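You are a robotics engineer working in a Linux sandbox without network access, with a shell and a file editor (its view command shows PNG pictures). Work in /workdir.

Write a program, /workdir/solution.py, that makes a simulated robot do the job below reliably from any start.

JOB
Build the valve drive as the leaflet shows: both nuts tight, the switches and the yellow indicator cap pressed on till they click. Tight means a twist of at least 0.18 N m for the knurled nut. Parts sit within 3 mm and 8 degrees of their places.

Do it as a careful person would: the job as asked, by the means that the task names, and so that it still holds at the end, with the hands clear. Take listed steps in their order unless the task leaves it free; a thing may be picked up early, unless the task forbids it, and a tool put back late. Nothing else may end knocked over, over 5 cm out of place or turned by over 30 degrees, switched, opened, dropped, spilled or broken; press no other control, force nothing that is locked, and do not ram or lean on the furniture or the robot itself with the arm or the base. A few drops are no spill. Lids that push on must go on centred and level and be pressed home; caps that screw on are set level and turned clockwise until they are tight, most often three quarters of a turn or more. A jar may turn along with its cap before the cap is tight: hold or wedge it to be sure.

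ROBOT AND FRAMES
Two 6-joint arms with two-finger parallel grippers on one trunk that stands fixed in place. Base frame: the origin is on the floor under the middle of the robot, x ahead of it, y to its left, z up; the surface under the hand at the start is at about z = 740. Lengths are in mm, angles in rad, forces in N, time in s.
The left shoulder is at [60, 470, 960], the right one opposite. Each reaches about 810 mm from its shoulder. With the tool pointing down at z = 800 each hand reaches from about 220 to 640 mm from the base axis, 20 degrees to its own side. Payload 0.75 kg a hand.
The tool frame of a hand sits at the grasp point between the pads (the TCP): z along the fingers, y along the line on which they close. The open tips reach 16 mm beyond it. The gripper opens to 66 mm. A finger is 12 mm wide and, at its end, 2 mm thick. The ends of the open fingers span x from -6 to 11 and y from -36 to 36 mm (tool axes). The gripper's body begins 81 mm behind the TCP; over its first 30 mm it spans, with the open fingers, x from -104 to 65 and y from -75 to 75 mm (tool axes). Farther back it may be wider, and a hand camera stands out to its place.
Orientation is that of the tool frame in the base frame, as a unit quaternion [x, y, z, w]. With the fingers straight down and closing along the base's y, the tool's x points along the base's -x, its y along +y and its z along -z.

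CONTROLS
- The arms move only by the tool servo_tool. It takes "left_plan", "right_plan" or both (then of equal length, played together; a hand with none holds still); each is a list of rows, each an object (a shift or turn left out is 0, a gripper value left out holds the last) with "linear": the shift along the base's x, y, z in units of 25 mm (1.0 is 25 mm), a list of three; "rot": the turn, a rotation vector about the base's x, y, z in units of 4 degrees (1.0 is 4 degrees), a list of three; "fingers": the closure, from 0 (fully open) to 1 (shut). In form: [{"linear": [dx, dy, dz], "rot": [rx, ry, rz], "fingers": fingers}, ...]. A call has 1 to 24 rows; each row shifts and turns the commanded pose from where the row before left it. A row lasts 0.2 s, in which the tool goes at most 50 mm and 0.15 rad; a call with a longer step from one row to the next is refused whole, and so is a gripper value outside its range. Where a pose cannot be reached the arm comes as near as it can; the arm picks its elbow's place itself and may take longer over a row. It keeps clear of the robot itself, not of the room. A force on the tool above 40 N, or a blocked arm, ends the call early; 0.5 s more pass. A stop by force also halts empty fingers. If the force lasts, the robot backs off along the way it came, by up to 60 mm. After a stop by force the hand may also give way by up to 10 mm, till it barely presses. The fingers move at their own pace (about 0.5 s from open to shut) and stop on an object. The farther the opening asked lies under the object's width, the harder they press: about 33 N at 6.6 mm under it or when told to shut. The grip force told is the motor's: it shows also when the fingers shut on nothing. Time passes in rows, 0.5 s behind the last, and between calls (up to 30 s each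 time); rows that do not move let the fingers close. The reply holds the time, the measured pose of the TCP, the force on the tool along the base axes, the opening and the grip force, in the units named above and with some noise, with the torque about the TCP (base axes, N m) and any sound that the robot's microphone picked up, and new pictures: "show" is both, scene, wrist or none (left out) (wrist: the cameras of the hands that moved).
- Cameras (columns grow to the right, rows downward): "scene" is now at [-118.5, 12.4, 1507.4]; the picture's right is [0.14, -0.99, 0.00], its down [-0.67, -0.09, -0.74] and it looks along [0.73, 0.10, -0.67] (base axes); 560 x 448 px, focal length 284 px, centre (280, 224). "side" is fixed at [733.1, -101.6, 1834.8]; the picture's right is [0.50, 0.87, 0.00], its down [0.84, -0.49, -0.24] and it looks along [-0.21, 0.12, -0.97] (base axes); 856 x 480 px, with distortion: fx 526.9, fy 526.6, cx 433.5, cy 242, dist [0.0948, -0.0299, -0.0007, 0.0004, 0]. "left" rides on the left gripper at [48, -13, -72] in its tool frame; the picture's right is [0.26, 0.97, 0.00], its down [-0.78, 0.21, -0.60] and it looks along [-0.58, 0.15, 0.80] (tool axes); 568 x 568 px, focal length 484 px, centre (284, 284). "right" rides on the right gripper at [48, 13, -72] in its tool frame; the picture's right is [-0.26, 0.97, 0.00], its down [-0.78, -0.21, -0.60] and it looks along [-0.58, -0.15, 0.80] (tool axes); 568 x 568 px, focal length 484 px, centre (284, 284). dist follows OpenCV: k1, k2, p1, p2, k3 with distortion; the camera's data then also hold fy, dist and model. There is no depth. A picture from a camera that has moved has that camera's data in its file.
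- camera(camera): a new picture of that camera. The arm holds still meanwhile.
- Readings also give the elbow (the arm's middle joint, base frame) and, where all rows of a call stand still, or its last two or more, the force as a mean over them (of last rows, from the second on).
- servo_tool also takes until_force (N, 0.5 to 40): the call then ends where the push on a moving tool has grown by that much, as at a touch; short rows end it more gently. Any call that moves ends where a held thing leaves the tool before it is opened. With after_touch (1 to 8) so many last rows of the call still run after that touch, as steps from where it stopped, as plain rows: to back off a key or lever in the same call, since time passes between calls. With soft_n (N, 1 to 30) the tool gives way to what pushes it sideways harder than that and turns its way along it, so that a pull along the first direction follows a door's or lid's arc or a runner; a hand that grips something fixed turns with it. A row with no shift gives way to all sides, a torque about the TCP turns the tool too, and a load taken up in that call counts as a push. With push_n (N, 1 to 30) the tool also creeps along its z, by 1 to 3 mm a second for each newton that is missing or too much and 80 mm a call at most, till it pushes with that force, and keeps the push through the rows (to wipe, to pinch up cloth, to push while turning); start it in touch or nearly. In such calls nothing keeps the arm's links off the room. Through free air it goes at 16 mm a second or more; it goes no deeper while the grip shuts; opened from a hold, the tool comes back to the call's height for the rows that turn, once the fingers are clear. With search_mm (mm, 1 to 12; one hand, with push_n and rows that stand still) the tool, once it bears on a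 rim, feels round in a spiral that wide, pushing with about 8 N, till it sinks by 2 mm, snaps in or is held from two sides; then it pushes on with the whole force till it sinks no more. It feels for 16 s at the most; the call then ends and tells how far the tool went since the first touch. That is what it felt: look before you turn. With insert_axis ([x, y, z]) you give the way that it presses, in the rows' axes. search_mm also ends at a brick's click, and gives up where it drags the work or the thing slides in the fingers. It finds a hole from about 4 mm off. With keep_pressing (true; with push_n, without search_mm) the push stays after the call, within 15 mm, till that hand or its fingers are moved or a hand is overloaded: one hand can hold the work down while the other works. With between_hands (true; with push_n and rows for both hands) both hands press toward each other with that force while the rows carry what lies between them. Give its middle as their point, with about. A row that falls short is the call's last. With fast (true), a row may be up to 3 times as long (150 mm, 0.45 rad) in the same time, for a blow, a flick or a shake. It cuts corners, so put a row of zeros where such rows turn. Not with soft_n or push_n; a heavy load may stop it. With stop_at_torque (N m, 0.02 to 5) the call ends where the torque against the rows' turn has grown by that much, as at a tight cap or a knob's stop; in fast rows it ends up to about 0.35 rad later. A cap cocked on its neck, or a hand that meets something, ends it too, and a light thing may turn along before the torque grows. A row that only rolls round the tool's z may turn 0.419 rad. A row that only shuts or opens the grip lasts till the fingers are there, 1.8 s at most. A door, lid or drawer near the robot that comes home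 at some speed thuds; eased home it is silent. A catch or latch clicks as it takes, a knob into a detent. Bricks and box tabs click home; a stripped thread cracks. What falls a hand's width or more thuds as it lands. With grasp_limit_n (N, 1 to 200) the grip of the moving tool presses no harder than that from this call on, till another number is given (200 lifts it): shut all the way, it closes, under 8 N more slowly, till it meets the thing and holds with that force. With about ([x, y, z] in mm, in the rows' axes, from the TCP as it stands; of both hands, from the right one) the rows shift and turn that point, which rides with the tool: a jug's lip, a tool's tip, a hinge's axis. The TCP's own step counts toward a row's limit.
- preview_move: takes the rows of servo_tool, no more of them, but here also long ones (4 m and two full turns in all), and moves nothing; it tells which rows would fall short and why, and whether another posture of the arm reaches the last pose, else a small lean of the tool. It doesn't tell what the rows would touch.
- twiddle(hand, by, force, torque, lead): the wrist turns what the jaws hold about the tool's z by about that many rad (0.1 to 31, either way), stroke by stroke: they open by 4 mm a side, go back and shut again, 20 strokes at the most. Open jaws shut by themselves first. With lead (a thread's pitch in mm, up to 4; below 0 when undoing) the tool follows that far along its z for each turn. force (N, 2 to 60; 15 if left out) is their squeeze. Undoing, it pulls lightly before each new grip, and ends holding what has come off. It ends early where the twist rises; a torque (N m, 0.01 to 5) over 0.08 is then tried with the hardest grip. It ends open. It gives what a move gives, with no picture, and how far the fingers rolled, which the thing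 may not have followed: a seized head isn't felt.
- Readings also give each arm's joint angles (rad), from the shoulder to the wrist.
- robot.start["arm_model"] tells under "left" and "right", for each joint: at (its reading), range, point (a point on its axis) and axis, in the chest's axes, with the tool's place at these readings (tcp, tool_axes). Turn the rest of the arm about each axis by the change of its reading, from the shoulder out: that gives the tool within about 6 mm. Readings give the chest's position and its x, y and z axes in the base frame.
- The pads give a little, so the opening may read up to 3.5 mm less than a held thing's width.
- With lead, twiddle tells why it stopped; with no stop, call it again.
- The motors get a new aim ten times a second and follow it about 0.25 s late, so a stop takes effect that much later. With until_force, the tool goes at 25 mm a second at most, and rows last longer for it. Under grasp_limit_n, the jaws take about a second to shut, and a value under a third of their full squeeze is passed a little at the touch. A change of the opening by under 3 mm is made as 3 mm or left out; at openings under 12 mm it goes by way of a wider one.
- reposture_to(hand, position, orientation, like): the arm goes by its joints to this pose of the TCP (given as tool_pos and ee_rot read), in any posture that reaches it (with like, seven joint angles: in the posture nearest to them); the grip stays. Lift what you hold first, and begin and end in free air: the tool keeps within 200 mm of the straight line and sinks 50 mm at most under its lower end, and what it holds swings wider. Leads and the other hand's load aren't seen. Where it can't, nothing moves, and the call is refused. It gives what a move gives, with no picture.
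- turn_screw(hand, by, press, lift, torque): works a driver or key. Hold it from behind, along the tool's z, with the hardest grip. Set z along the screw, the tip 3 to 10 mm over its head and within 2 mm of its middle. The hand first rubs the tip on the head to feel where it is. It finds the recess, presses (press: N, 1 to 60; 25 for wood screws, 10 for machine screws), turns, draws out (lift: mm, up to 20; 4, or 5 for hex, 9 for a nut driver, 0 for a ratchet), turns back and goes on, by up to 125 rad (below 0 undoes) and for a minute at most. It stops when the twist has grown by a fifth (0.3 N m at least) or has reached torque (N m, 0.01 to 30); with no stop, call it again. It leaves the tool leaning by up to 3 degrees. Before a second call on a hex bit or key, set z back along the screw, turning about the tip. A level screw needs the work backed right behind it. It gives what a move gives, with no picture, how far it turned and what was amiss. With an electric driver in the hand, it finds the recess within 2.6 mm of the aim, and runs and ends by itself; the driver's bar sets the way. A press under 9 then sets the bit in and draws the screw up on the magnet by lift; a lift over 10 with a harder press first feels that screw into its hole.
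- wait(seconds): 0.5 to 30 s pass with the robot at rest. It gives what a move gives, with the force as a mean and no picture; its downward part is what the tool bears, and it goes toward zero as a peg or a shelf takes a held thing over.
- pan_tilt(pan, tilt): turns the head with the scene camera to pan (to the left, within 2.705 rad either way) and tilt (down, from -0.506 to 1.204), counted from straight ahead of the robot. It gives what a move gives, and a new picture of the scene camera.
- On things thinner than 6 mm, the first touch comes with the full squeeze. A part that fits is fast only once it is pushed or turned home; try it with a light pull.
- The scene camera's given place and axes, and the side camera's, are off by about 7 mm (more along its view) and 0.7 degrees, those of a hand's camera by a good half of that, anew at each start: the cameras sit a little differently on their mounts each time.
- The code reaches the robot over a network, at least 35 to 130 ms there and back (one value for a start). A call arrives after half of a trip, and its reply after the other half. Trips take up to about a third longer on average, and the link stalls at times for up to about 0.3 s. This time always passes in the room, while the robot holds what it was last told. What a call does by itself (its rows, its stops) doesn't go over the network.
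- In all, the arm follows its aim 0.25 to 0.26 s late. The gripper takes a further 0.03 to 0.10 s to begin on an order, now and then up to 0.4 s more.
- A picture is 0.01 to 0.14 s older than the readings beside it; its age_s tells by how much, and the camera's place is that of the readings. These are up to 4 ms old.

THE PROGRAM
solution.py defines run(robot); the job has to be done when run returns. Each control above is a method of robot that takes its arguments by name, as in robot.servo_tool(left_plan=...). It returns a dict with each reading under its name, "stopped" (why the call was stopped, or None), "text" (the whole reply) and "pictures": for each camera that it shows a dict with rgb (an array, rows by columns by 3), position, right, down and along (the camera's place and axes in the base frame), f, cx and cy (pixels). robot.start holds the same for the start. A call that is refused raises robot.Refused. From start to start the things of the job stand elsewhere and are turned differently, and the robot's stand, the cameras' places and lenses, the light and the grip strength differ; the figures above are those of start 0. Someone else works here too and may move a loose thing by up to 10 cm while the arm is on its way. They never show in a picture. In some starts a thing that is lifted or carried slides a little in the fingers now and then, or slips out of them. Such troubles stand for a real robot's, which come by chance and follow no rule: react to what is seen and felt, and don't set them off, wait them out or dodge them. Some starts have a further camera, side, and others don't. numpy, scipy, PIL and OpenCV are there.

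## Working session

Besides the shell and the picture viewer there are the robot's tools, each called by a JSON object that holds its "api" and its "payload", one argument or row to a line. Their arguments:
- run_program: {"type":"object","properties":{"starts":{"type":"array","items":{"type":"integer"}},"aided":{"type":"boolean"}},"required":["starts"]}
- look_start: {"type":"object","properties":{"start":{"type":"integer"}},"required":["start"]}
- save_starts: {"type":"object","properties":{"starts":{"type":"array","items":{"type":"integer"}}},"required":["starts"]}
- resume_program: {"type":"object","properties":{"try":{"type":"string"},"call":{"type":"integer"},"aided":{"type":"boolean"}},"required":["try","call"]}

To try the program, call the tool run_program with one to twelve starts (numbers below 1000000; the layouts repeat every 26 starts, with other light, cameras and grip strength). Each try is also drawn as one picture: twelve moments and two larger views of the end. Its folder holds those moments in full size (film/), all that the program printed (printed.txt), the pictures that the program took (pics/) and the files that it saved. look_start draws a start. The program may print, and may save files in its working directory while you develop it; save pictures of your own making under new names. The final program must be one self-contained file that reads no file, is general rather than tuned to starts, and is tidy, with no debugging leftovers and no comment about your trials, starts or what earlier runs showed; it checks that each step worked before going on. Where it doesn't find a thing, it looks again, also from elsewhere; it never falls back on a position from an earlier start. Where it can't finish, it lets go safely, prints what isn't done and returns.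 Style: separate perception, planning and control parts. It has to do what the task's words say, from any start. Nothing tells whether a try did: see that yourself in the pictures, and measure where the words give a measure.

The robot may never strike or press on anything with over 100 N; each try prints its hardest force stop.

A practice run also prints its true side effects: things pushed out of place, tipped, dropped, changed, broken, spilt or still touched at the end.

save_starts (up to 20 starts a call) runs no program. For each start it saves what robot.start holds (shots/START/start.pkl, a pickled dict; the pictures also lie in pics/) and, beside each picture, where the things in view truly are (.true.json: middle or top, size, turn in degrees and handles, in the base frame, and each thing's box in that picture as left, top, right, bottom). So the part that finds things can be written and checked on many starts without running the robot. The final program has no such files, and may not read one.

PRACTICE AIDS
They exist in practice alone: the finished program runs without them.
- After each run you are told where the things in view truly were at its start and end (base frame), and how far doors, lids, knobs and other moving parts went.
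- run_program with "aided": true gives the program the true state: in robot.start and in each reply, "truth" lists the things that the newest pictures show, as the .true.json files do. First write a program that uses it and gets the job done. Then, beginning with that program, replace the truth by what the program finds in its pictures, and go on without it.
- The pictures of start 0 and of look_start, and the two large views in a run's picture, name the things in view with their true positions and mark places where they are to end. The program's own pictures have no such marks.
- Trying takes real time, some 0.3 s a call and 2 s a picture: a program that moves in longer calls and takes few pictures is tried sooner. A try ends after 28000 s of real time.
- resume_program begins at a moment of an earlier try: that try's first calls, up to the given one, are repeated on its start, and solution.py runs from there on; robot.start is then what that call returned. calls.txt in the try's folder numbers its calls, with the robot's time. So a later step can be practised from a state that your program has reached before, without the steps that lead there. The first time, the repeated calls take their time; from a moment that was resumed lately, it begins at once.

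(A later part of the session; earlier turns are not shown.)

{"api": "run_program", "payload": {
  "starts": [155,131,133,135,139,140,142,145,146,147,150,153],
  "aided": true
}}

```text
start 155: the program ran to its end; ended at 406 s after 263 calls; force stops 0; side effects: none; picture: runs/031_start155/film.png
truly, at the start (base frame, mm): valve drive casting middle [494.0, 187.0, 788.0], turned -91.0 degrees; drive motor middle [612.0, 613.0, 754.0], turned 68.0 degrees; small gear middle [395.0, 389.0, 747.0], turned -41.0 degrees; medium gear middle [522.0, 373.0, 752.0], turned -19.0 degrees; large gear middle [493.0, 456.0, 752.0], turned -105.0 degrees; output wheel middle [581.0, 380.0, 779.0], turned -90.0 degrees; top plate middle [634.0, -169.0, 756.0], turned -59.0 degrees; spacer sleeve middle [438.0, 495.0, 771.0], turned -174.0 degrees; switch cam middle [540.0, -8.0, 749.0], turned -179.0 degrees; spacer sleeve middle [566.0, 454.0, 771.0], turned 163.0 degrees; switch cam middle [541.0, -188.0, 749.0], turned -60.0 degrees; knurled nut middle [588.0, 3.0, 752.0], turned 160.0 degrees; limit switch middle [452.0, -255.0, 746.0], turned -31.0 degrees; knurled nut middle [447.0, -116.0, 752.0], turned 170.0 degrees; limit switch middle [429.0, -5.0, 751.0], turned 73.0 degrees; indicator cap middle [515.0, -254.0, 747.0], turned 163.0 degrees
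truly, at the end (base frame, mm): valve drive casting middle [494.0, 187.0, 788.0], turned -91.0 degrees; drive motor middle [495.0, 241.0, 778.0], turned -16.0 degrees; small gear middle [495.0, 221.0, 793.0], turned 38.0 degrees; medium gear middle [494.0, 197.0, 800.0], turned -145.0 degrees; large gear middle [494.0, 170.0, 807.0], turned 140.0 degrees; output wheel middle [493.0, 140.0, 817.0], turned 180.0 degrees; top plate middle [494.0, 187.0, 822.0], turned -91.0 degrees; spacer sleeve middle [493.0, 91.0, 790.0], turned 62.0 degrees; switch cam middle [539.0, -10.0, 749.0], turned 180.0 degrees; spacer sleeve middle [495.0, 283.0, 790.0], turned 53.0 degrees; switch cam middle [537.0, -191.0, 749.0], turned -61.0 degrees; knurled nut middle [587.0, 0.0, 752.0], turned 160.0 degrees; limit switch middle [452.0, -255.0, 746.0], turned -31.0 degrees; knurled nut middle [444.0, -117.0, 752.0], turned 169.0 degrees; limit switch middle [428.0, -6.0, 751.0], turned 72.0 degrees; indicator cap middle [515.0, -254.0, 747.0], turned 163.0 degrees
fitted 8 setbacks 2 406s cpu 59 MB 234

start 131: the program ran to its end; ended at 401 s after 258 calls; force stops 0; side effects: none; picture: runs/031_start131/film.png
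truly, at the start (base frame, mm): valve drive casting middle [474.0, 53.0, 788.0], turned 180.0 degrees; drive motor middle [398.0, 438.0, 754.0], turned -135.0 degrees; small gear middle [431.0, 228.0, 752.0], turned 175.0 degrees; medium gear middle [576.0, 314.0, 752.0], turned -19.0 degrees; large gear middle [498.0, 300.0, 752.0], turned 35.0 degrees; output wheel middle [554.0, 205.0, 779.0], turned -2.0 degrees; top plate middle [577.0, -250.0, 761.0], turned -90.0 degrees; spacer sleeve middle [523.0, 465.0, 766.0], turned -158.0 degrees; switch cam middle [555.0, -402.0, 744.0], turned -101.0 degrees; spacer sleeve middle [492.0, 409.0, 771.0], turned 42.0 degrees; switch cam middle [395.0, -145.0, 744.0], turned 6.0 degrees; knurled nut middle [445.0, -160.0, 752.0], turned -90.0 degrees; limit switch middle [633.0, -315.0, 746.0], turned -91.0 degrees; knurled nut middle [457.0, -351.0, 752.0], turned 156.0 degrees; limit switch middle [430.0, -260.0, 751.0], turned 73.0 degrees; indicator cap middle [518.0, -229.0, 752.0], turned -16.0 degrees
truly, at the end (base frame, mm): valve drive casting middle [474.0, 53.0, 788.0], turned 180.0 degrees; drive motor middle [528.0, 53.0, 778.0], turned -74.0 degrees; small gear middle [508.0, 53.0, 793.0], turned 160.0 degrees; medium gear middle [484.0, 53.0, 800.0], turned -65.0 degrees; large gear middle [457.0, 53.0, 807.0], turned -125.0 degrees; output wheel middle [427.0, 53.0, 817.0], turned -167.0 degrees; top plate middle [495.0, -30.0, 746.0], turned -179.0 degrees; spacer sleeve middle [378.0, 53.0, 790.0], turned -134.0 degrees; switch cam middle [555.0, -402.0, 744.0], turned -101.0 degrees; spacer sleeve middle [570.0, 54.0, 790.0], turned -35.0 degrees; switch cam middle [395.0, -145.0, 744.0], turned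 6.0 degrees; knurled nut middle [445.0, -160.0, 752.0], turned -90.0 degrees; limit switch middle [633.0, -315.0, 746.0], turned -91.0 degrees; knurled nut middle [457.0, -351.0, 752.0], turned 156.0 degrees; limit switch middle [430.0, -260.0, 751.0], turned 73.0 degrees; indicator cap middle [518.0, -229.0, 752.0], turned -16.0 degrees
fitted 7 setbacks 9 401s cpu 99 MB 236 ^
RuntimeError: setbacks

start 133: the program ran to its end; ended at 488 s after 323 calls; force stops 0; side effects: none; picture: runs/031_start133/film.png
truly, at the start (base frame, mm): valve drive casting middle [502.0, 79.0, 788.0], turned -64.0 degrees; drive motor middle [353.0, 511.0, 754.0], turned 96.0 degrees; small gear middle [473.0, 338.0, 752.0], turned 13.0 degrees; medium gear middle [478.0, 441.0, 752.0], turned 136.0 degrees; large gear middle [393.0, 312.0, 752.0], turned 96.0 degrees; output wheel middle [536.0, 351.0, 779.0], turned 149.0 degrees; top plate middle [527.0, -200.0, 761.0], turned -90.0 degrees; spacer sleeve middle [584.0, 449.0, 766.0], turned -98.0 degrees; switch cam middle [380.0, -335.0, 744.0], turned -46.0 degrees; spacer sleeve middle [418.0, 368.0, 771.0], turned -92.0 degrees; switch cam middle [453.0, -200.0, 749.0], turned -90.0 degrees; knurled nut middle [446.0, -241.0, 752.0], turned 89.0 degrees; limit switch middle [380.0, -236.0, 751.0], turned -155.0 degrees; knurled nut middle [423.0, -153.0, 752.0], turned 75.0 degrees; limit switch middle [438.0, -350.0, 746.0], turned -72.0 degrees; indicator cap middle [552.0, -355.0, 747.0], turned 172.0 degrees
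truly, at the end (base frame, mm): valve drive casting middle [502.0, 79.0, 788.0], turned -64.0 degrees; drive motor middle [478.0, 127.0, 778.0], turned 32.0 degrees; small gear middle [486.0, 109.0, 793.0], turned 12.0 degrees; medium gear middle [497.0, 88.0, 800.0], turned 91.0 degrees; large gear middle [509.0, 64.0, 807.0], turned 5.0 degrees; output wheel middle [522.0, 37.0, 817.0], turned 92.0 degrees; top plate middle [502.0, 79.0, 822.0], turned -63.0 degrees; spacer sleeve middle [544.0, -7.0, 790.0], turned 158.0 degrees; switch cam middle [380.0, -335.0, 744.0], turned -46.0 degrees; spacer sleeve middle [459.0, 165.0, 790.0], turned -62.0 degrees; switch cam middle [453.0, -200.0, 749.0], turned -90.0 degrees; knurled nut middle [446.0, -241.0, 752.0], turned 89.0 degrees; limit switch middle [380.0, -236.0, 751.0], turned -155.0 degrees; knurled nut middle [423.0, -153.0, 752.0], turned 75.0 degrees; limit switch middle [438.0, -350.0, 746.0], turned -72.0 degrees; indicator cap middle [552.0, -355.0, 747.0], turned 172.0 degrees
fitted 8 setbacks 3 488s cpu 67 MB 244

start 135: the program ran to its end; ended at 399 s after 277 calls; force stops 0; side effects: none; picture: runs/031_start135/film.png
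truly, at the start (base frame, mm): valve drive casting middle [519.0, 61.0, 788.0], turned -7.0 degrees; drive motor middle [449.0, 564.0, 754.0], turned 171.0 degrees; small gear middle [578.0, 503.0, 752.0], turned 26.0 degrees; medium gear middle [505.0, 548.0, 747.0], turned 6.0 degrees; large gear middle [539.0, 359.0, 752.0], turned 165.0 degrees; output wheel middle [633.0, 368.0, 774.0], turned -120.0 degrees; top plate middle [612.0, -197.0, 759.0], turned 72.0 degrees; spacer sleeve middle [523.0, 442.0, 771.0], turned 42.0 degrees; switch cam middle [535.0, -102.0, 749.0], turned 115.0 degrees; spacer sleeve middle [502.0, 503.0, 771.0], turned 82.0 degrees; switch cam middle [469.0, -303.0, 744.0], turned 125.0 degrees; knurled nut middle [518.0, -51.0, 752.0], turned -26.0 degrees; limit switch middle [397.0, -284.0, 746.0], turned -92.0 degrees; knurled nut middle [465.0, -111.0, 752.0], turned -94.0 degrees; limit switch middle [395.0, -211.0, 746.0], turned -104.0 degrees; indicator cap middle [473.0, -156.0, 752.0], turned -73.0 degrees
truly, at the end (base frame, mm): valve drive casting middle [519.0, 61.0, 788.0], turned -7.0 degrees; drive motor middle [464.0, 68.0, 778.0], turned 164.0 degrees; small gear middle [485.0, 66.0, 793.0], turned -24.0 degrees; medium gear middle [509.0, 63.0, 800.0], turned 16.0 degrees; large gear middle [535.0, 60.0, 807.0], turned 107.0 degrees; output wheel middle [565.0, 56.0, 817.0], turned -160.0 degrees; top plate middle [518.0, 62.0, 822.0], turned -7.0 degrees; spacer sleeve middle [424.0, 72.0, 790.0], turned -59.0 degrees; switch cam middle [535.0, -102.0, 749.0], turned 116.0 degrees; spacer sleeve middle [613.0, 50.0, 790.0], turned -9.0 degrees; switch cam middle [469.0, -303.0, 744.0], turned 125.0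 degrees; knurled nut middle [518.0, -51.0, 752.0], turned -26.0 degrees; limit switch middle [397.0, -284.0, 746.0], turned -92.0 degrees; knurled nut middle [465.0, -111.0, 752.0], turned -94.0 degrees; limit switch middle [395.0, -211.0, 746.0], turned -104.0 degrees; indicator cap middle [473.0, -156.0, 752.0], turned -72.0 degrees
fitted 8 setbacks 2 399s cpu 57 MB 236

start 139: the program ran to its end; ended at 464 s after 312 calls; force stops 0; side effects: none; picture: runs/031_start139/film.png
truly, at the start (base frame, mm): valve drive casting middle [509.0, 164.0, 788.0], turned -96.0 degrees; drive motor middle [479.0, 404.0, 759.0], turned 154.0 degrees; small gear middle [474.0, 605.0, 747.0], turned -60.0 degrees; medium gear middle [420.0, 374.0, 752.0], turned -28.0 degrees; large gear middle [477.0, 465.0, 752.0], turned 14.0 degrees; output wheel middle [540.0, 399.0, 779.0], turned -10.0 degrees; top plate middle [570.0, -103.0, 757.0], turned 8.0 degrees; spacer sleeve middle [426.0, 600.0, 766.0], turned 54.0 degrees; switch cam middle [342.0, -18.0, 744.0], turned 175.0 degrees; spacer sleeve middle [349.0, 463.0, 766.0], turned 110.0 degrees; switch cam middle [392.0, -39.0, 749.0], turned -76.0 degrees; knurled nut middle [350.0, -98.0, 749.0], turned -160.0 degrees; limit switch middle [495.0, -44.0, 751.0], turned 96.0 degrees; knurled nut middle [466.0, -177.0, 752.0], turned -66.0 degrees; limit switch middle [537.0, -247.0, 746.0], turned 30.0 degrees; indicator cap middle [381.0, -195.0, 752.0], turned -58.0 degrees
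truly, at the end (base frame, mm): valve drive casting middle [509.0, 164.0, 788.0], turned -96.0 degrees; drive motor middle [514.0, 218.0, 778.0], turned 59.0 degrees; small gear middle [512.0, 198.0, 793.0], turned -149.0 degrees; medium gear middle [510.0, 174.0, 800.0], turned -108.0 degrees; large gear middle [507.0, 147.0, 807.0], turned -17.0 degrees; output wheel middle [504.0, 117.0, 817.0], turned 49.0 degrees; top plate middle [509.0, 164.0, 823.0], turned -96.0 degrees; spacer sleeve middle [500.0, 69.0, 790.0], turned -61.0 degrees; switch cam middle [342.0, -18.0, 744.0], turned 175.0 degrees; spacer sleeve middle [519.0, 259.0, 790.0], turned 16.0 degrees; switch cam middle [392.0, -39.0, 749.0], turned -76.0 degrees; knurled nut middle [350.0, -98.0, 749.0], turned -159.0 degrees; limit switch middle [495.0, -44.0, 751.0], turned 96.0 degrees; knurled nut middle [466.0, -177.0, 752.0], turned -66.0 degrees; limit switch middle [537.0, -247.0, 746.0], turned 30.0 degrees; indicator cap middle [381.0, -195.0, 752.0], turned -58.0 degrees
fitted 8 setbacks 2 464s cpu 72 MB 241

start 140: the program ran to its end; ended at 420 s after 265 calls; force stops 0; side effects: none; picture: runs/031_start140/film.png
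truly, at the start (base frame, mm): valve drive casting middle [481.0, 37.0, 788.0], turned -105.0 degrees; drive motor middle [606.0, 453.0, 754.0], turned -12.0 degrees; small gear middle [431.0, 234.0, 752.0], turned -61.0 degrees; medium gear middle [522.0, 392.0, 752.0], turned 77.0 degrees; large gear middle [572.0, 274.0, 752.0], turned 37.0 degrees; output wheel middle [460.0, 390.0, 779.0], turned 176.0 degrees; top plate middle [584.0, -245.0, 761.0], turned -91.0 degrees; spacer sleeve middle [511.0, 440.0, 766.0], turned -14.0 degrees; switch cam middle [454.0, -217.0, 749.0], turned -133.0 degrees; spacer sleeve middle [396.0, 369.0, 766.0], turned -98.0 degrees; switch cam middle [537.0, -211.0, 749.0], turned -126.0 degrees; knurled nut middle [469.0, -383.0, 747.0], turned -102.0 degrees; limit switch middle [446.0, -168.0, 751.0], turned -135.0 degrees; knurled nut middle [412.0, -377.0, 747.0], turned 137.0 degrees; limit switch middle [451.0, -330.0, 754.0], turned -91.0 degrees; indicator cap middle [481.0, -266.0, 752.0], turned 29.0 degrees
truly, at the end (base frame, mm): valve drive casting middle [481.0, 37.0, 788.0], turned -105.0 degrees; drive motor middle [495.0, 90.0, 778.0], turned 14.0 degrees; small gear middle [490.0, 70.0, 793.0], turned -126.0 degrees; medium gear middle [483.0, 47.0, 800.0], turned 27.0 degrees; large gear middle [477.0, 21.0, 807.0], turned -7.0 degrees; output wheel middle [469.0, -8.0, 817.0], turned 103.0 degrees; top plate middle [481.0, 38.0, 822.0], turned -105.0 degrees; spacer sleeve middle [457.0, -56.0, 790.0], turned 145.0 degrees; switch cam middle [454.0, -217.0, 749.0], turned -133.0 degrees; spacer sleeve middle [506.0, 130.0, 790.0], turned 156.0 degrees; switch cam middle [537.0, -211.0, 749.0],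 turned -126.0 degrees; knurled nut middle [469.0, -383.0, 747.0], turned -102.0 degrees; limit switch middle [446.0, -168.0, 751.0], turned -135.0 degrees; knurled nut middle [412.0, -377.0, 747.0], turned 137.0 degrees; limit switch middle [451.0, -330.0, 754.0], turned -91.0 degrees; indicator cap middle [481.0, -266.0, 752.0], turned 29.0 degrees
fitted 8 setbacks 2 420s cpu 56 MB 239

start 142: the program ran to its end; ended at 471 s after 327 calls; force stops 0; side effects: none; picture: runs/031_start142/film.png
truly, at the start (base frame, mm): valve drive casting middle [485.0, 148.0, 788.0], turned -36.0 degrees; drive motor middle [494.0, 495.0, 759.0], turned -62.0 degrees; small gear middle [402.0, 563.0, 747.0], turned 63.0 degrees; medium gear middle [529.0, 563.0, 747.0], turned -32.0 degrees; large gear middle [526.0, 383.0, 752.0], turned -70.0 degrees; output wheel middle [429.0, 466.0, 779.0], turned 107.0 degrees; top plate middle [617.0, -129.0, 758.0], turned 75.0 degrees; spacer sleeve middle [631.0, 489.0, 766.0], turned -180.0 degrees; switch cam middle [443.0, -94.0, 749.0], turned 167.0 degrees; spacer sleeve middle [471.0, 373.0, 771.0], turned 126.0 degrees; switch cam middle [511.0, -300.0, 744.0], turned 104.0 degrees; knurled nut middle [423.0, -45.0, 753.0], turned 69.0 degrees; limit switch middle [419.0, -296.0, 746.0], turned 137.0 degrees; knurled nut middle [499.0, -145.0, 752.0], turned -2.0 degrees; limit switch middle [396.0, -116.0, 746.0], turned -104.0 degrees; indicator cap middle [451.0, -194.0, 752.0], turned -129.0 degrees
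truly, at the end (base frame, mm): valve drive casting middle [485.0, 148.0, 788.0], turned -36.0 degrees; drive motor middle [441.0, 181.0, 778.0], turned -99.0 degrees; small gear middle [457.0, 168.0, 793.0], turned 84.0 degrees; medium gear middle [477.0, 154.0, 800.0], turned 2.0 degrees; large gear middle [499.0, 139.0, 807.0], turned -111.0 degrees; output wheel middle [523.0, 121.0, 817.0], turned 61.0 degrees; top plate middle [457.0, 69.0, 746.0], turned -36.0 degrees; spacer sleeve middle [564.0, 92.0, 790.0], turned 144.0 degrees; switch cam middle [443.0, -94.0, 749.0], turned 167.0 degrees; spacer sleeve middle [407.0, 205.0, 790.0], turned 90.0 degrees; switch cam middle [511.0, -300.0, 744.0], turned 104.0 degrees; knurled nut middle [423.0, -45.0, 753.0], turned 69.0 degrees; limit switch middle [419.0, -296.0, 746.0], turned 137.0 degrees; knurled nut middle [499.0, -145.0, 752.0], turned -2.0 degrees; limit switch middle [396.0, -116.0, 746.0], turned -104.0 degrees; indicator cap middle [451.0, -194.0, 752.0], turned -129.0 degrees
fitted 7 setbacks 9 471s cpu 101 MB 236 ^
RuntimeError: setbacks

start 145: the program ran to its end; ended at 373 s after 254 calls; force stops 0; side effects: none; picture: runs/031_start145/film.png
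truly, at the start (base frame, mm): valve drive casting middle [535.0, -27.0, 788.0], turned -145.0 degrees; drive motor middle [535.0, 331.0, 759.0], turned 36.0 degrees; small gear middle [659.0, 406.0, 747.0], turned 78.0 degrees; medium gear middle [499.0, 185.0, 752.0], turned -90.0 degrees; large gear middle [639.0, 249.0, 752.0], turned -170.0 degrees; output wheel middle [658.0, 182.0, 779.0], turned -92.0 degrees; top plate middle [652.0, -274.0, 761.0], turned -103.0 degrees; spacer sleeve middle [553.0, 155.0, 771.0], turned 8.0 degrees; switch cam middle [574.0, -194.0, 749.0], turned 169.0 degrees; spacer sleeve middle [504.0, 411.0, 766.0], turned -46.0 degrees; switch cam middle [531.0, -203.0, 749.0], turned 175.0 degrees; knurled nut middle [454.0, -452.0, 747.0], turned 64.0 degrees; limit switch middle [501.0, -295.0, 751.0], turned 81.0 degrees; knurled nut middle [541.0, -301.0, 752.0], turned -149.0 degrees; limit switch middle [503.0, -453.0, 746.0], turned 149.0 degrees; indicator cap middle [573.0, -455.0, 747.0], turned 125.0 degrees
truly, at the end (base frame, mm): valve drive casting middle [535.0, -27.0, 788.0], turned -145.0 degrees; drive motor middle [579.0, 4.0, 778.0], turned -107.0 degrees; small gear middle [562.0, -8.0, 793.0], turned 99.0 degrees; medium gear middle [543.0, -21.0, 800.0], turned -145.0 degrees; large gear middle [520.0, -36.0, 807.0], turned 145.0 degrees; output wheel middle [496.0, -54.0, 817.0], turned -108.0 degrees; top plate middle [534.0, -27.0, 822.0], turned -145.0 degrees; spacer sleeve middle [613.0, 28.0, 790.0], turned -62.0 degrees; switch cam middle [574.0, -194.0, 749.0], turned 169.0 degrees; spacer sleeve middle [455.0, -81.0, 790.0], turned -157.0 degrees; switch cam middle [531.0, -203.0, 749.0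], turned 175.0 degrees; knurled nut middle [454.0, -452.0, 747.0], turned 64.0 degrees; limit switch middle [501.0, -295.0, 751.0], turned 81.0 degrees; knurled nut middle [541.0, -301.0, 752.0], turned -149.0 degrees; limit switch middle [503.0, -453.0, 746.0], turned 149.0 degrees; indicator cap middle [573.0, -455.0, 747.0], turned 125.0 degrees
fitted 8 setbacks 3 373s cpu 51 MB 274

start 146: the program ran to its end; ended at 427 s after 227 calls; force stops 0; side effects: none; picture: runs/031_start146/film.png
truly, at the start (base frame, mm): valve drive casting middle [526.0, 113.0, 788.0], turned 164.0 degrees; drive motor middle [446.0, 465.0, 759.0], turned 130.0 degrees; small gear middle [544.0, 378.0, 752.0], turned -69.0 degrees; medium gear middle [491.0, 327.0, 752.0], turned -176.0 degrees; large gear middle [507.0, 473.0, 752.0], turned -74.0 degrees; output wheel middle [633.0, 368.0, 774.0], turned 172.0 degrees; top plate middle [604.0, -246.0, 760.0], turned 88.0 degrees; spacer sleeve middle [522.0, 425.0, 771.0], turned -34.0 degrees; switch cam middle [561.0, -142.0, 749.0], turned 152.0 degrees; spacer sleeve middle [565.0, 316.0, 771.0], turned 175.0 degrees; switch cam middle [509.0, -58.0, 749.0], turned 56.0 degrees; knurled nut middle [554.0, -54.0, 752.0], turned 82.0 degrees; limit switch middle [357.0, -125.0, 746.0], turned 124.0 degrees; knurled nut middle [399.0, -73.0, 749.0], turned 10.0 degrees; limit switch middle [428.0, -221.0, 751.0], turned 104.0 degrees; indicator cap middle [542.0, -234.0, 752.0], turned 138.0 degrees
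truly, at the end (base frame, mm): valve drive casting middle [526.0, 113.0, 788.0], turned 164.0 degrees; drive motor middle [579.0, 97.0, 778.0], turned 23.0 degrees; small gear middle [558.0, 103.0, 793.0], turned -110.0 degrees; medium gear middle [535.0, 110.0, 800.0], turned 148.0 degrees; large gear middle [509.0, 117.0, 807.0], turned 51.0 degrees; output wheel middle [671.0, 412.0, 759.0], turned 123.0 degrees; top plate middle [604.0, -246.0, 760.0], turned 88.0 degrees; spacer sleeve middle [522.0, 425.0, 771.0], turned -34.0 degrees; switch cam middle [561.0, -142.0, 749.0], turned 152.0 degrees; spacer sleeve middle [565.0, 316.0, 771.0], turned 175.0 degrees; switch cam middle [509.0, -58.0, 749.0], turned 56.0 degrees; knurled nut middle [554.0, -54.0, 752.0], turned 82.0 degrees; limit switch middle [357.0, -125.0, 746.0], turned 124.0 degrees; knurled nut middle [399.0, -73.0, 749.0], turned 10.0 degrees; limit switch middle [428.0, -221.0, 751.0], turned 104.0 degrees; indicator cap middle [542.0, -234.0, 752.0], turned 138.0 degrees
fitted 4 setbacks 2 427s cpu 143 MB 236 ^
RuntimeError: setbacks

start 147: the program ran to its end; ended at 398 s after 273 calls; force stops 0; side effects: none; picture: runs/031_start147/film.png
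truly, at the start (base frame, mm): valve drive casting middle [497.0, 11.0, 788.0], turned -13.0 degrees; drive motor middle [590.0, 461.0, 754.0], turned -116.0 degrees; small gear middle [548.0, 381.0, 752.0], turned 5.0 degrees; medium gear middle [445.0, 224.0, 752.0], turned -94.0 degrees; large gear middle [512.0, 274.0, 752.0], turned -94.0 degrees; output wheel middle [639.0, 344.0, 774.0], turned 4.0 degrees; top plate middle [577.0, -250.0, 761.0], turned -90.0 degrees; spacer sleeve middle [558.0, 272.0, 771.0], turned -70.0 degrees; switch cam middle [467.0, -400.0, 744.0], turned 113.0 degrees; spacer sleeve middle [495.0, 353.0, 771.0], turned 121.0 degrees; switch cam middle [506.0, -316.0, 749.0], turned 179.0 degrees; knurled nut middle [397.0, -226.0, 747.0], turned -67.0 degrees; limit switch middle [442.0, -148.0, 751.0], turned 172.0 degrees; knurled nut middle [424.0, -335.0, 753.0], turned -139.0 degrees; limit switch middle [506.0, -403.0, 746.0], turned -107.0 degrees; indicator cap middle [634.0, -291.0, 747.0], turned -154.0 degrees
truly, at the end (base frame, mm): valve drive casting middle [497.0, 11.0, 788.0], turned -13.0 degrees; drive motor middle [443.0, 24.0, 778.0], turned -128.0 degrees; small gear middle [464.0, 19.0, 793.0], turned -29.0 degrees; medium gear middle [487.0, 13.0, 800.0], turned -129.0 degrees; large gear middle [514.0, 7.0, 807.0], turned -152.0 degrees; output wheel middle [543.0, 0.0, 817.0], turned -50.0 degrees; top plate middle [497.0, 12.0, 822.0], turned -13.0 degrees; spacer sleeve middle [404.0, 33.0, 790.0], turned -108.0 degrees; switch cam middle [467.0, -400.0, 744.0], turned 113.0 degrees; spacer sleeve middle [591.0, -10.0, 790.0], turned 0.0 degrees; switch cam middle [506.0, -316.0, 749.0], turned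 179.0 degrees; knurled nut middle [397.0, -226.0, 747.0], turned -67.0 degrees; limit switch middle [442.0, -148.0, 751.0], turned 172.0 degrees; knurled nut middle [424.0, -335.0, 753.0], turned -139.0 degrees; limit switch middle [506.0, -403.0, 746.0], turned -107.0 degrees; indicator cap middle [634.0, -291.0, 747.0], turned -154.0 degrees
fitted 8 setbacks 2 398s cpu 58 MB 229

start 150: the program ran to its end; ended at 447 s after 288 calls; force stops 0; side effects: none; picture: runs/031_start150/film.png
truly, at the start (base frame, mm): valve drive casting middle [462.0, -20.0, 788.0], turned 169.0 degrees; drive motor middle [506.0, 333.0, 759.0], turned -179.0 degrees; small gear middle [567.0, 232.0, 752.0], turned 88.0 degrees; medium gear middle [435.0, 239.0, 752.0], turned 12.0 degrees; large gear middle [542.0, 386.0, 752.0], turned -105.0 degrees; output wheel middle [638.0, 313.0, 774.0], turned 105.0 degrees; top plate middle [577.0, -250.0, 761.0], turned -90.0 degrees; spacer sleeve middle [431.0, 306.0, 771.0], turned -89.0 degrees; switch cam middle [634.0, -136.0, 744.0], turned 143.0 degrees; spacer sleeve middle [595.0, 380.0, 771.0], turned 155.0 degrees; switch cam middle [498.0, -182.0, 749.0], turned -21.0 degrees; knurled nut middle [487.0, -327.0, 752.0], turned -28.0 degrees; limit switch middle [445.0, -277.0, 754.0], turned -90.0 degrees; knurled nut middle [440.0, -403.0, 747.0], turned -29.0 degrees; limit switch middle [518.0, -249.0, 751.0], turned 44.0 degrees; indicator cap middle [551.0, -395.0, 747.0], turned -76.0 degrees
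truly, at the end (base frame, mm): valve drive casting middle [462.0, -20.0, 788.0], turned 169.0 degrees; drive motor middle [516.0, -31.0, 778.0], turned 120.0 degrees; small gear middle [495.0, -26.0, 793.0], turned 4.0 degrees; medium gear middle [472.0, -22.0, 800.0], turned 98.0 degrees; large gear middle [445.0, -17.0, 807.0], turned -146.0 degrees; output wheel middle [416.0, -11.0, 817.0], turned 57.0 degrees; top plate middle [462.0, -20.0, 823.0], turned 169.0 degrees; spacer sleeve middle [556.0, -38.0, 790.0], turned 177.0 degrees; switch cam middle [634.0, -136.0, 744.0], turned 143.0 degrees; spacer sleeve middle [368.0, -3.0, 790.0], turned 177.0 degrees; switch cam middle [498.0, -182.0, 749.0], turned -21.0 degrees; knurled nut middle [487.0, -327.0, 752.0], turned -28.0 degrees; limit switch middle [445.0, -277.0, 754.0], turned -90.0 degrees; knurled nut middle [440.0, -403.0, 747.0], turned -29.0 degrees; limit switch middle [518.0, -249.0, 751.0], turned 44.0 degrees; indicator cap middle [551.0, -395.0, 747.0], turned -76.0 degrees
fitted 8 setbacks 2 447s cpu 58 MB 260

start 153: the program ran to its end; ended at 396 s after 272 calls; force stops 2, the hardest at 40 N; side effects: none; picture: runs/031_start153/film.png
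truly, at the start (base frame, mm): valve drive casting middle [441.0, 109.0, 788.0], turned -13.0 degrees; drive motor middle [422.0, 495.0, 754.0], turned -108.0 degrees; small gear middle [407.0, 346.0, 752.0], turned -86.0 degrees; medium gear middle [514.0, 388.0, 752.0], turned 163.0 degrees; large gear middle [512.0, 316.0, 752.0], turned -169.0 degrees; output wheel middle [550.0, 511.0, 774.0], turned 25.0 degrees; top plate middle [527.0, -200.0, 761.0], turned -90.0 degrees; spacer sleeve middle [485.0, 445.0, 771.0], turned -78.0 degrees; switch cam middle [347.0, -170.0, 744.0], turned -169.0 degrees; spacer sleeve middle [447.0, 422.0, 771.0], turned 50.0 degrees; switch cam middle [417.0, -238.0, 749.0], turned -81.0 degrees; knurled nut middle [427.0, -286.0, 752.0], turned 164.0 degrees; limit switch middle [478.0, -98.0, 751.0], turned -18.0 degrees; knurled nut middle [391.0, -136.0, 752.0], turned 22.0 degrees; limit switch middle [528.0, -349.0, 746.0], turned -169.0 degrees; indicator cap middle [583.0, -175.0, 747.0], turned 0.0 degrees
truly, at the end (base frame, mm): valve drive casting middle [441.0, 109.0, 788.0], turned -13.0 degrees; drive motor middle [388.0, 122.0, 778.0], turned -118.0 degrees; small gear middle [408.0, 117.0, 793.0], turned -135.0 degrees; medium gear middle [432.0, 111.0, 800.0], turned 65.0 degrees; large gear middle [458.0, 105.0, 807.0], turned 108.0 degrees; output wheel middle [487.0, 98.0, 817.0], turned 85.0 degrees; top plate middle [441.0, 109.0, 822.0], turned -13.0 degrees; spacer sleeve middle [534.0, 87.0, 790.0], turned -130.0 degrees; switch cam middle [347.0, -170.0, 744.0], turned -169.0 degrees; spacer sleeve middle [348.0, 130.0, 790.0], turned 36.0 degrees; switch cam middle [417.0, -238.0, 749.0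], turned -81.0 degrees; knurled nut middle [427.0, -286.0, 752.0], turned 164.0 degrees; limit switch middle [478.0, -98.0, 751.0], turned -18.0 degrees; knurled nut middle [391.0, -136.0, 752.0], turned 22.0 degrees; limit switch middle [528.0, -349.0, 746.0], turned -169.0 degrees; indicator cap middle [583.0, -175.0, 747.0], turned 0.0 degrees
fitted 8 setbacks 5 396s cpu 61 MB 274
```

```bash
cd /workdir; ls; ls runs | tail -15; wc -l src/*
```

```text
dev
pics
runs
shots
solution.py
src
start0
tools
029_start126
029_start129
030_start112
031_start131
031_start133
031_start135
031_start139
031_start140
031_start142
031_start145
031_start146
031_start147
031_start150
031_start153
031_start155
      0 src/__pycache__
    248 src/s10_geometry.py
    217 src/s20_models.py
    136 src/s22_job.py
     82 src/s25_kinematics.py
    279 src/s30_tracking.py
     91 src/s35_calibration.py
    133 src/s38_room.py
     59 src/s40_finding.py
    341 src/s42_spotting.py
    477 src/s45_planning.py
    266 src/s50_arm.py
    291 src/s55_eyes.py
    270 src/s60_handling.py
    196 src/s65_fastening.py
    112 src/s70_building.py
   3198 totalwc: src/__pycache__: Is a directory
```

```bash
cd /workdir; cat runs/031_start131/notes.txt | cut -c1-220 | tail -80
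```

```text
140 199s in hand 0.78 [-0.8  0.4  0.4 -0.2 -0.9  0. ] 8.70
142 205s in hand 0.83 [-0.5  0.2  0.6  0.  -0.1  0. ] 8.70
142 205s casting 0 True 0.70 52.88 [-0.2 -0.1 -0.   0.  -0.  -0.1]
143 207s lower 29.50 [ 0.6  0.2 30.2  0.1  0.3 -0.3] [ 0.4 -2.7  1.7] 
144 207s in hand 0.81 [-0.5  0.3  0.6 -0.1 -0.1 -0. ] 8.70
144 207s casting 0 True 0.70 50.74 [ 0.2  0.  -0.   0.  -0.   0. ]
145 209s aim 0 [-0.1  0.1 29.1  0.2  0.4 -0. ]
146 210s lower 16.50 [-0.4 -0.  16.   0.3  0.   0.2] [ 1.  -2.2  2.4] 
147 211s lower 8.50 [-0.  -0.3  7.3 -0.1  0.1 -0.1] [-4.7  5.1  1.7] 
148 212s lower -2.00 [-0.2 -0.2 -1.  -0.2 -0.  -0.1] [ 0.1 -0.7  7.6] 
152 217s casting 0 True 0.84 115.67 [-0.   0.3 -0.2  0.  -0.   0.1]
152 217s seen 0.89 [ 0.1 -0.1 -1.1 -0.1  0.4 -0. ]
152 217s == sleeve
152 217s transfer left True lean 24.31 [489.6 408.6 771. ]
155 225s look [ 0.   0.  -0.7  0.1  0.2  0. ] 0.76
158 229s closed 16.80 18 [ 0.8 -0.8  0.5 -0.  -0.1 -0.1]
160 231s in hand 0.46 [-0.6  0.7  1.1 -0.6  0.   0.3] 16.80
162 234s in hand 0.66 [-0.9  0.7  1.8 -0.7  0.1  0.3] 16.80
162 234s casting 0 True 0.92 13.75 [-0.6  0.  -0.3  0.   0.   0. ]
163 236s lower 77.00 [ 0.7 -2.4 75.6 -0.4 -0.3  0.1] [ 1.3 -0.3  3.4] 
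164 236s in hand 0.63 [-0.9  0.7  1.7 -0.6  0.1  0.3] 16.80
164 236s casting 0 True 0.94 17.87 [-0.3 -0.1 -0.1  0.   0.  -0. ]
166 239s aim 0 [ 0.4 -1.7 72.8 -0.2 -0.3  0.2]
167 240s lower 64.00 [-0.3 -0.2 64.   0.1  0.3 -0.2] [ 4.9 -3.9  3.2] 
168 241s lower 56.00 [-0.9  0.5 56.5 -0.   0.3 -0.2] [-7.1  5.7  1.1] 
169 244s lower -2.00 [-0.5  0.3 -0.   0.4  0.2  0.2] [ 3.6 -2.7  3.9] 
173 248s casting 0 True 0.85 58.94 [ 0.1 -0.1 -0.1 -0.   0.1  0.1]
173 248s seen 0.80 [-1.4  0.9 -1.5  0.1  0.2  0. ]
173 248s == sleeve
173 248s transfer left True lean 0.68 [519.7 464.8 765. ]
175 253s look [ 0.7  0.8  0.  -0.1  0.3 -0. ] 0.82
178 257s closed 16.70 18 [-0.6  0.1 -0.8 -0.   0.2  0.2]
180 259s in hand 0.74 [-0.1  0.4  0.4 -0.2  0.1 -0. ] 16.70
182 263s in hand 0.77 [ 0.   0.2  0.3 -0.   0.2 -0. ] 16.70
182 263s casting 0 True 0.88 109.12 [ 0.4 -0.3 -0.2 -0.  -0.1 -0.2]
183 265s lower 77.00 [ 1.5 -1.3 74.9 -0.2 -0.1 -0. ] [-1.7  3.3  1.1] 
184 265s in hand 0.78 [-0.   0.3  0.3 -0.1  0.1 -0. ] 16.70
184 265s casting 0 True 0.86 101.01 [-0.1 -0.2 -0.  -0.  -0.1 -0.1]
186 267s aim 0 [ 0.9  0.2 74.5  0.  -0.   0. ]
187 268s lower 64.00 [-0.5  1.1 68.4  0.2  0.2 -0.1] [-1.2  1.5 10.5] 
188 269s helped [ 0.8 -0.7 58.4 -0.4 -0.1 -0.1] [-2.   3.4  2. ]
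189 272s lower -2.00 [ 0.   0.9 -1.   0.1  0.1 -0. ] [-1.9  4.2  9.8] 
193 277s casting 0 True 0.80 228.99 [ 0.1  0.  -0.  -0.  -0.1  0. ]
193 277s seen 0.87 [-0.3  0.4 -0.5 -0.2  0.2 -0. ]
193 277s == top plate
193 277s transfer right True lean 40.76 [ 574.6 -251.1  760. ]
197 288s look [ 0.1  1.3 -1.7 -0.7  1.   0. ] 0.82
202 294s closed 51.70 52 [ 0.7  0.3 -0.8  1.1  0.3  0.4]
204 296s in hand 0.78 [-0.6 -0.2 -0.2  0.4  0.1  0. ] 51.70
205 301s let go 25 [-11.4  26.  136.8] 6.14
207 304s SETBACK the top plate was let go
209 307s casting 4 True 0.75 301.49 [ 0.5 -0.3 -0.4  0.2  0.   0.2]
213 315s SETBACK no hand can bring the top plate to its seat
215 319s casting 4 True 0.75 295.61 [-0.1  0.1 -0.1  0.1 -0.  -0. ]
219 326s SETBACK no hand can bring the top plate to its seat
221 330s casting 4 True 0.76 290.41 [ 0.   0.2 -0.2  0.   0.  -0. ]
225 338s SETBACK no hand can bring the top plate to its seat
227 341s casting 4 True 0.75 297.46 [-0.  -0.1  0.3  0.1 -0.  -0. ]
231 349s SETBACK no hand can bring the top plate to its seat
233 352s casting 4 True 0.76 292.74 [-0.1  0.1 -0.2  0.   0.  -0. ]
237 361s SETBACK no hand can bring the top plate to its seat
239 364s casting 4 True 0.77 289.69 [ 0.2  0.1  0.   0.  -0.  -0. ]
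243 372s SETBACK no hand can bring the top plate to its seat
245 375s casting 4 True 0.74 287.07 [-0.1  0.2  0.  -0.  -0.   0. ]
249 383s SETBACK no hand can bring the top plate to its seat
251 387s casting 4 True 0.77 287.29 [ 0.2 -0.2  0.1  0.  -0.  -0. ]
255 394s SETBACK no hand can bring the top plate to its seat
257 397s casting 4 True 0.76 291.11 [-0.  0. -0.  0. -0.  0.]
257 397s Traceback (most recent call last):
  File "/workdir/dev/full.py", line 45, in go
    if step not in B.room.fitted: B.carry_out(step)
                                  ~~~~~~~~~~~^^^^^^
  File "/workdir/src/s70_building.py", line 80, in carry_out
    if self.advance(step):
       ~~~~~~~~~~~~^^^^^^
  File "/workdir/dev/full.py", line 36, in advance
    if len(last)>patience or sum('not found' in n for n in last): raise RuntimeError('setbacks')
                                                                  ^^^^^^^^^^^^^^^^^^^^^^^^^^^^^^
RuntimeError: setbacks
```

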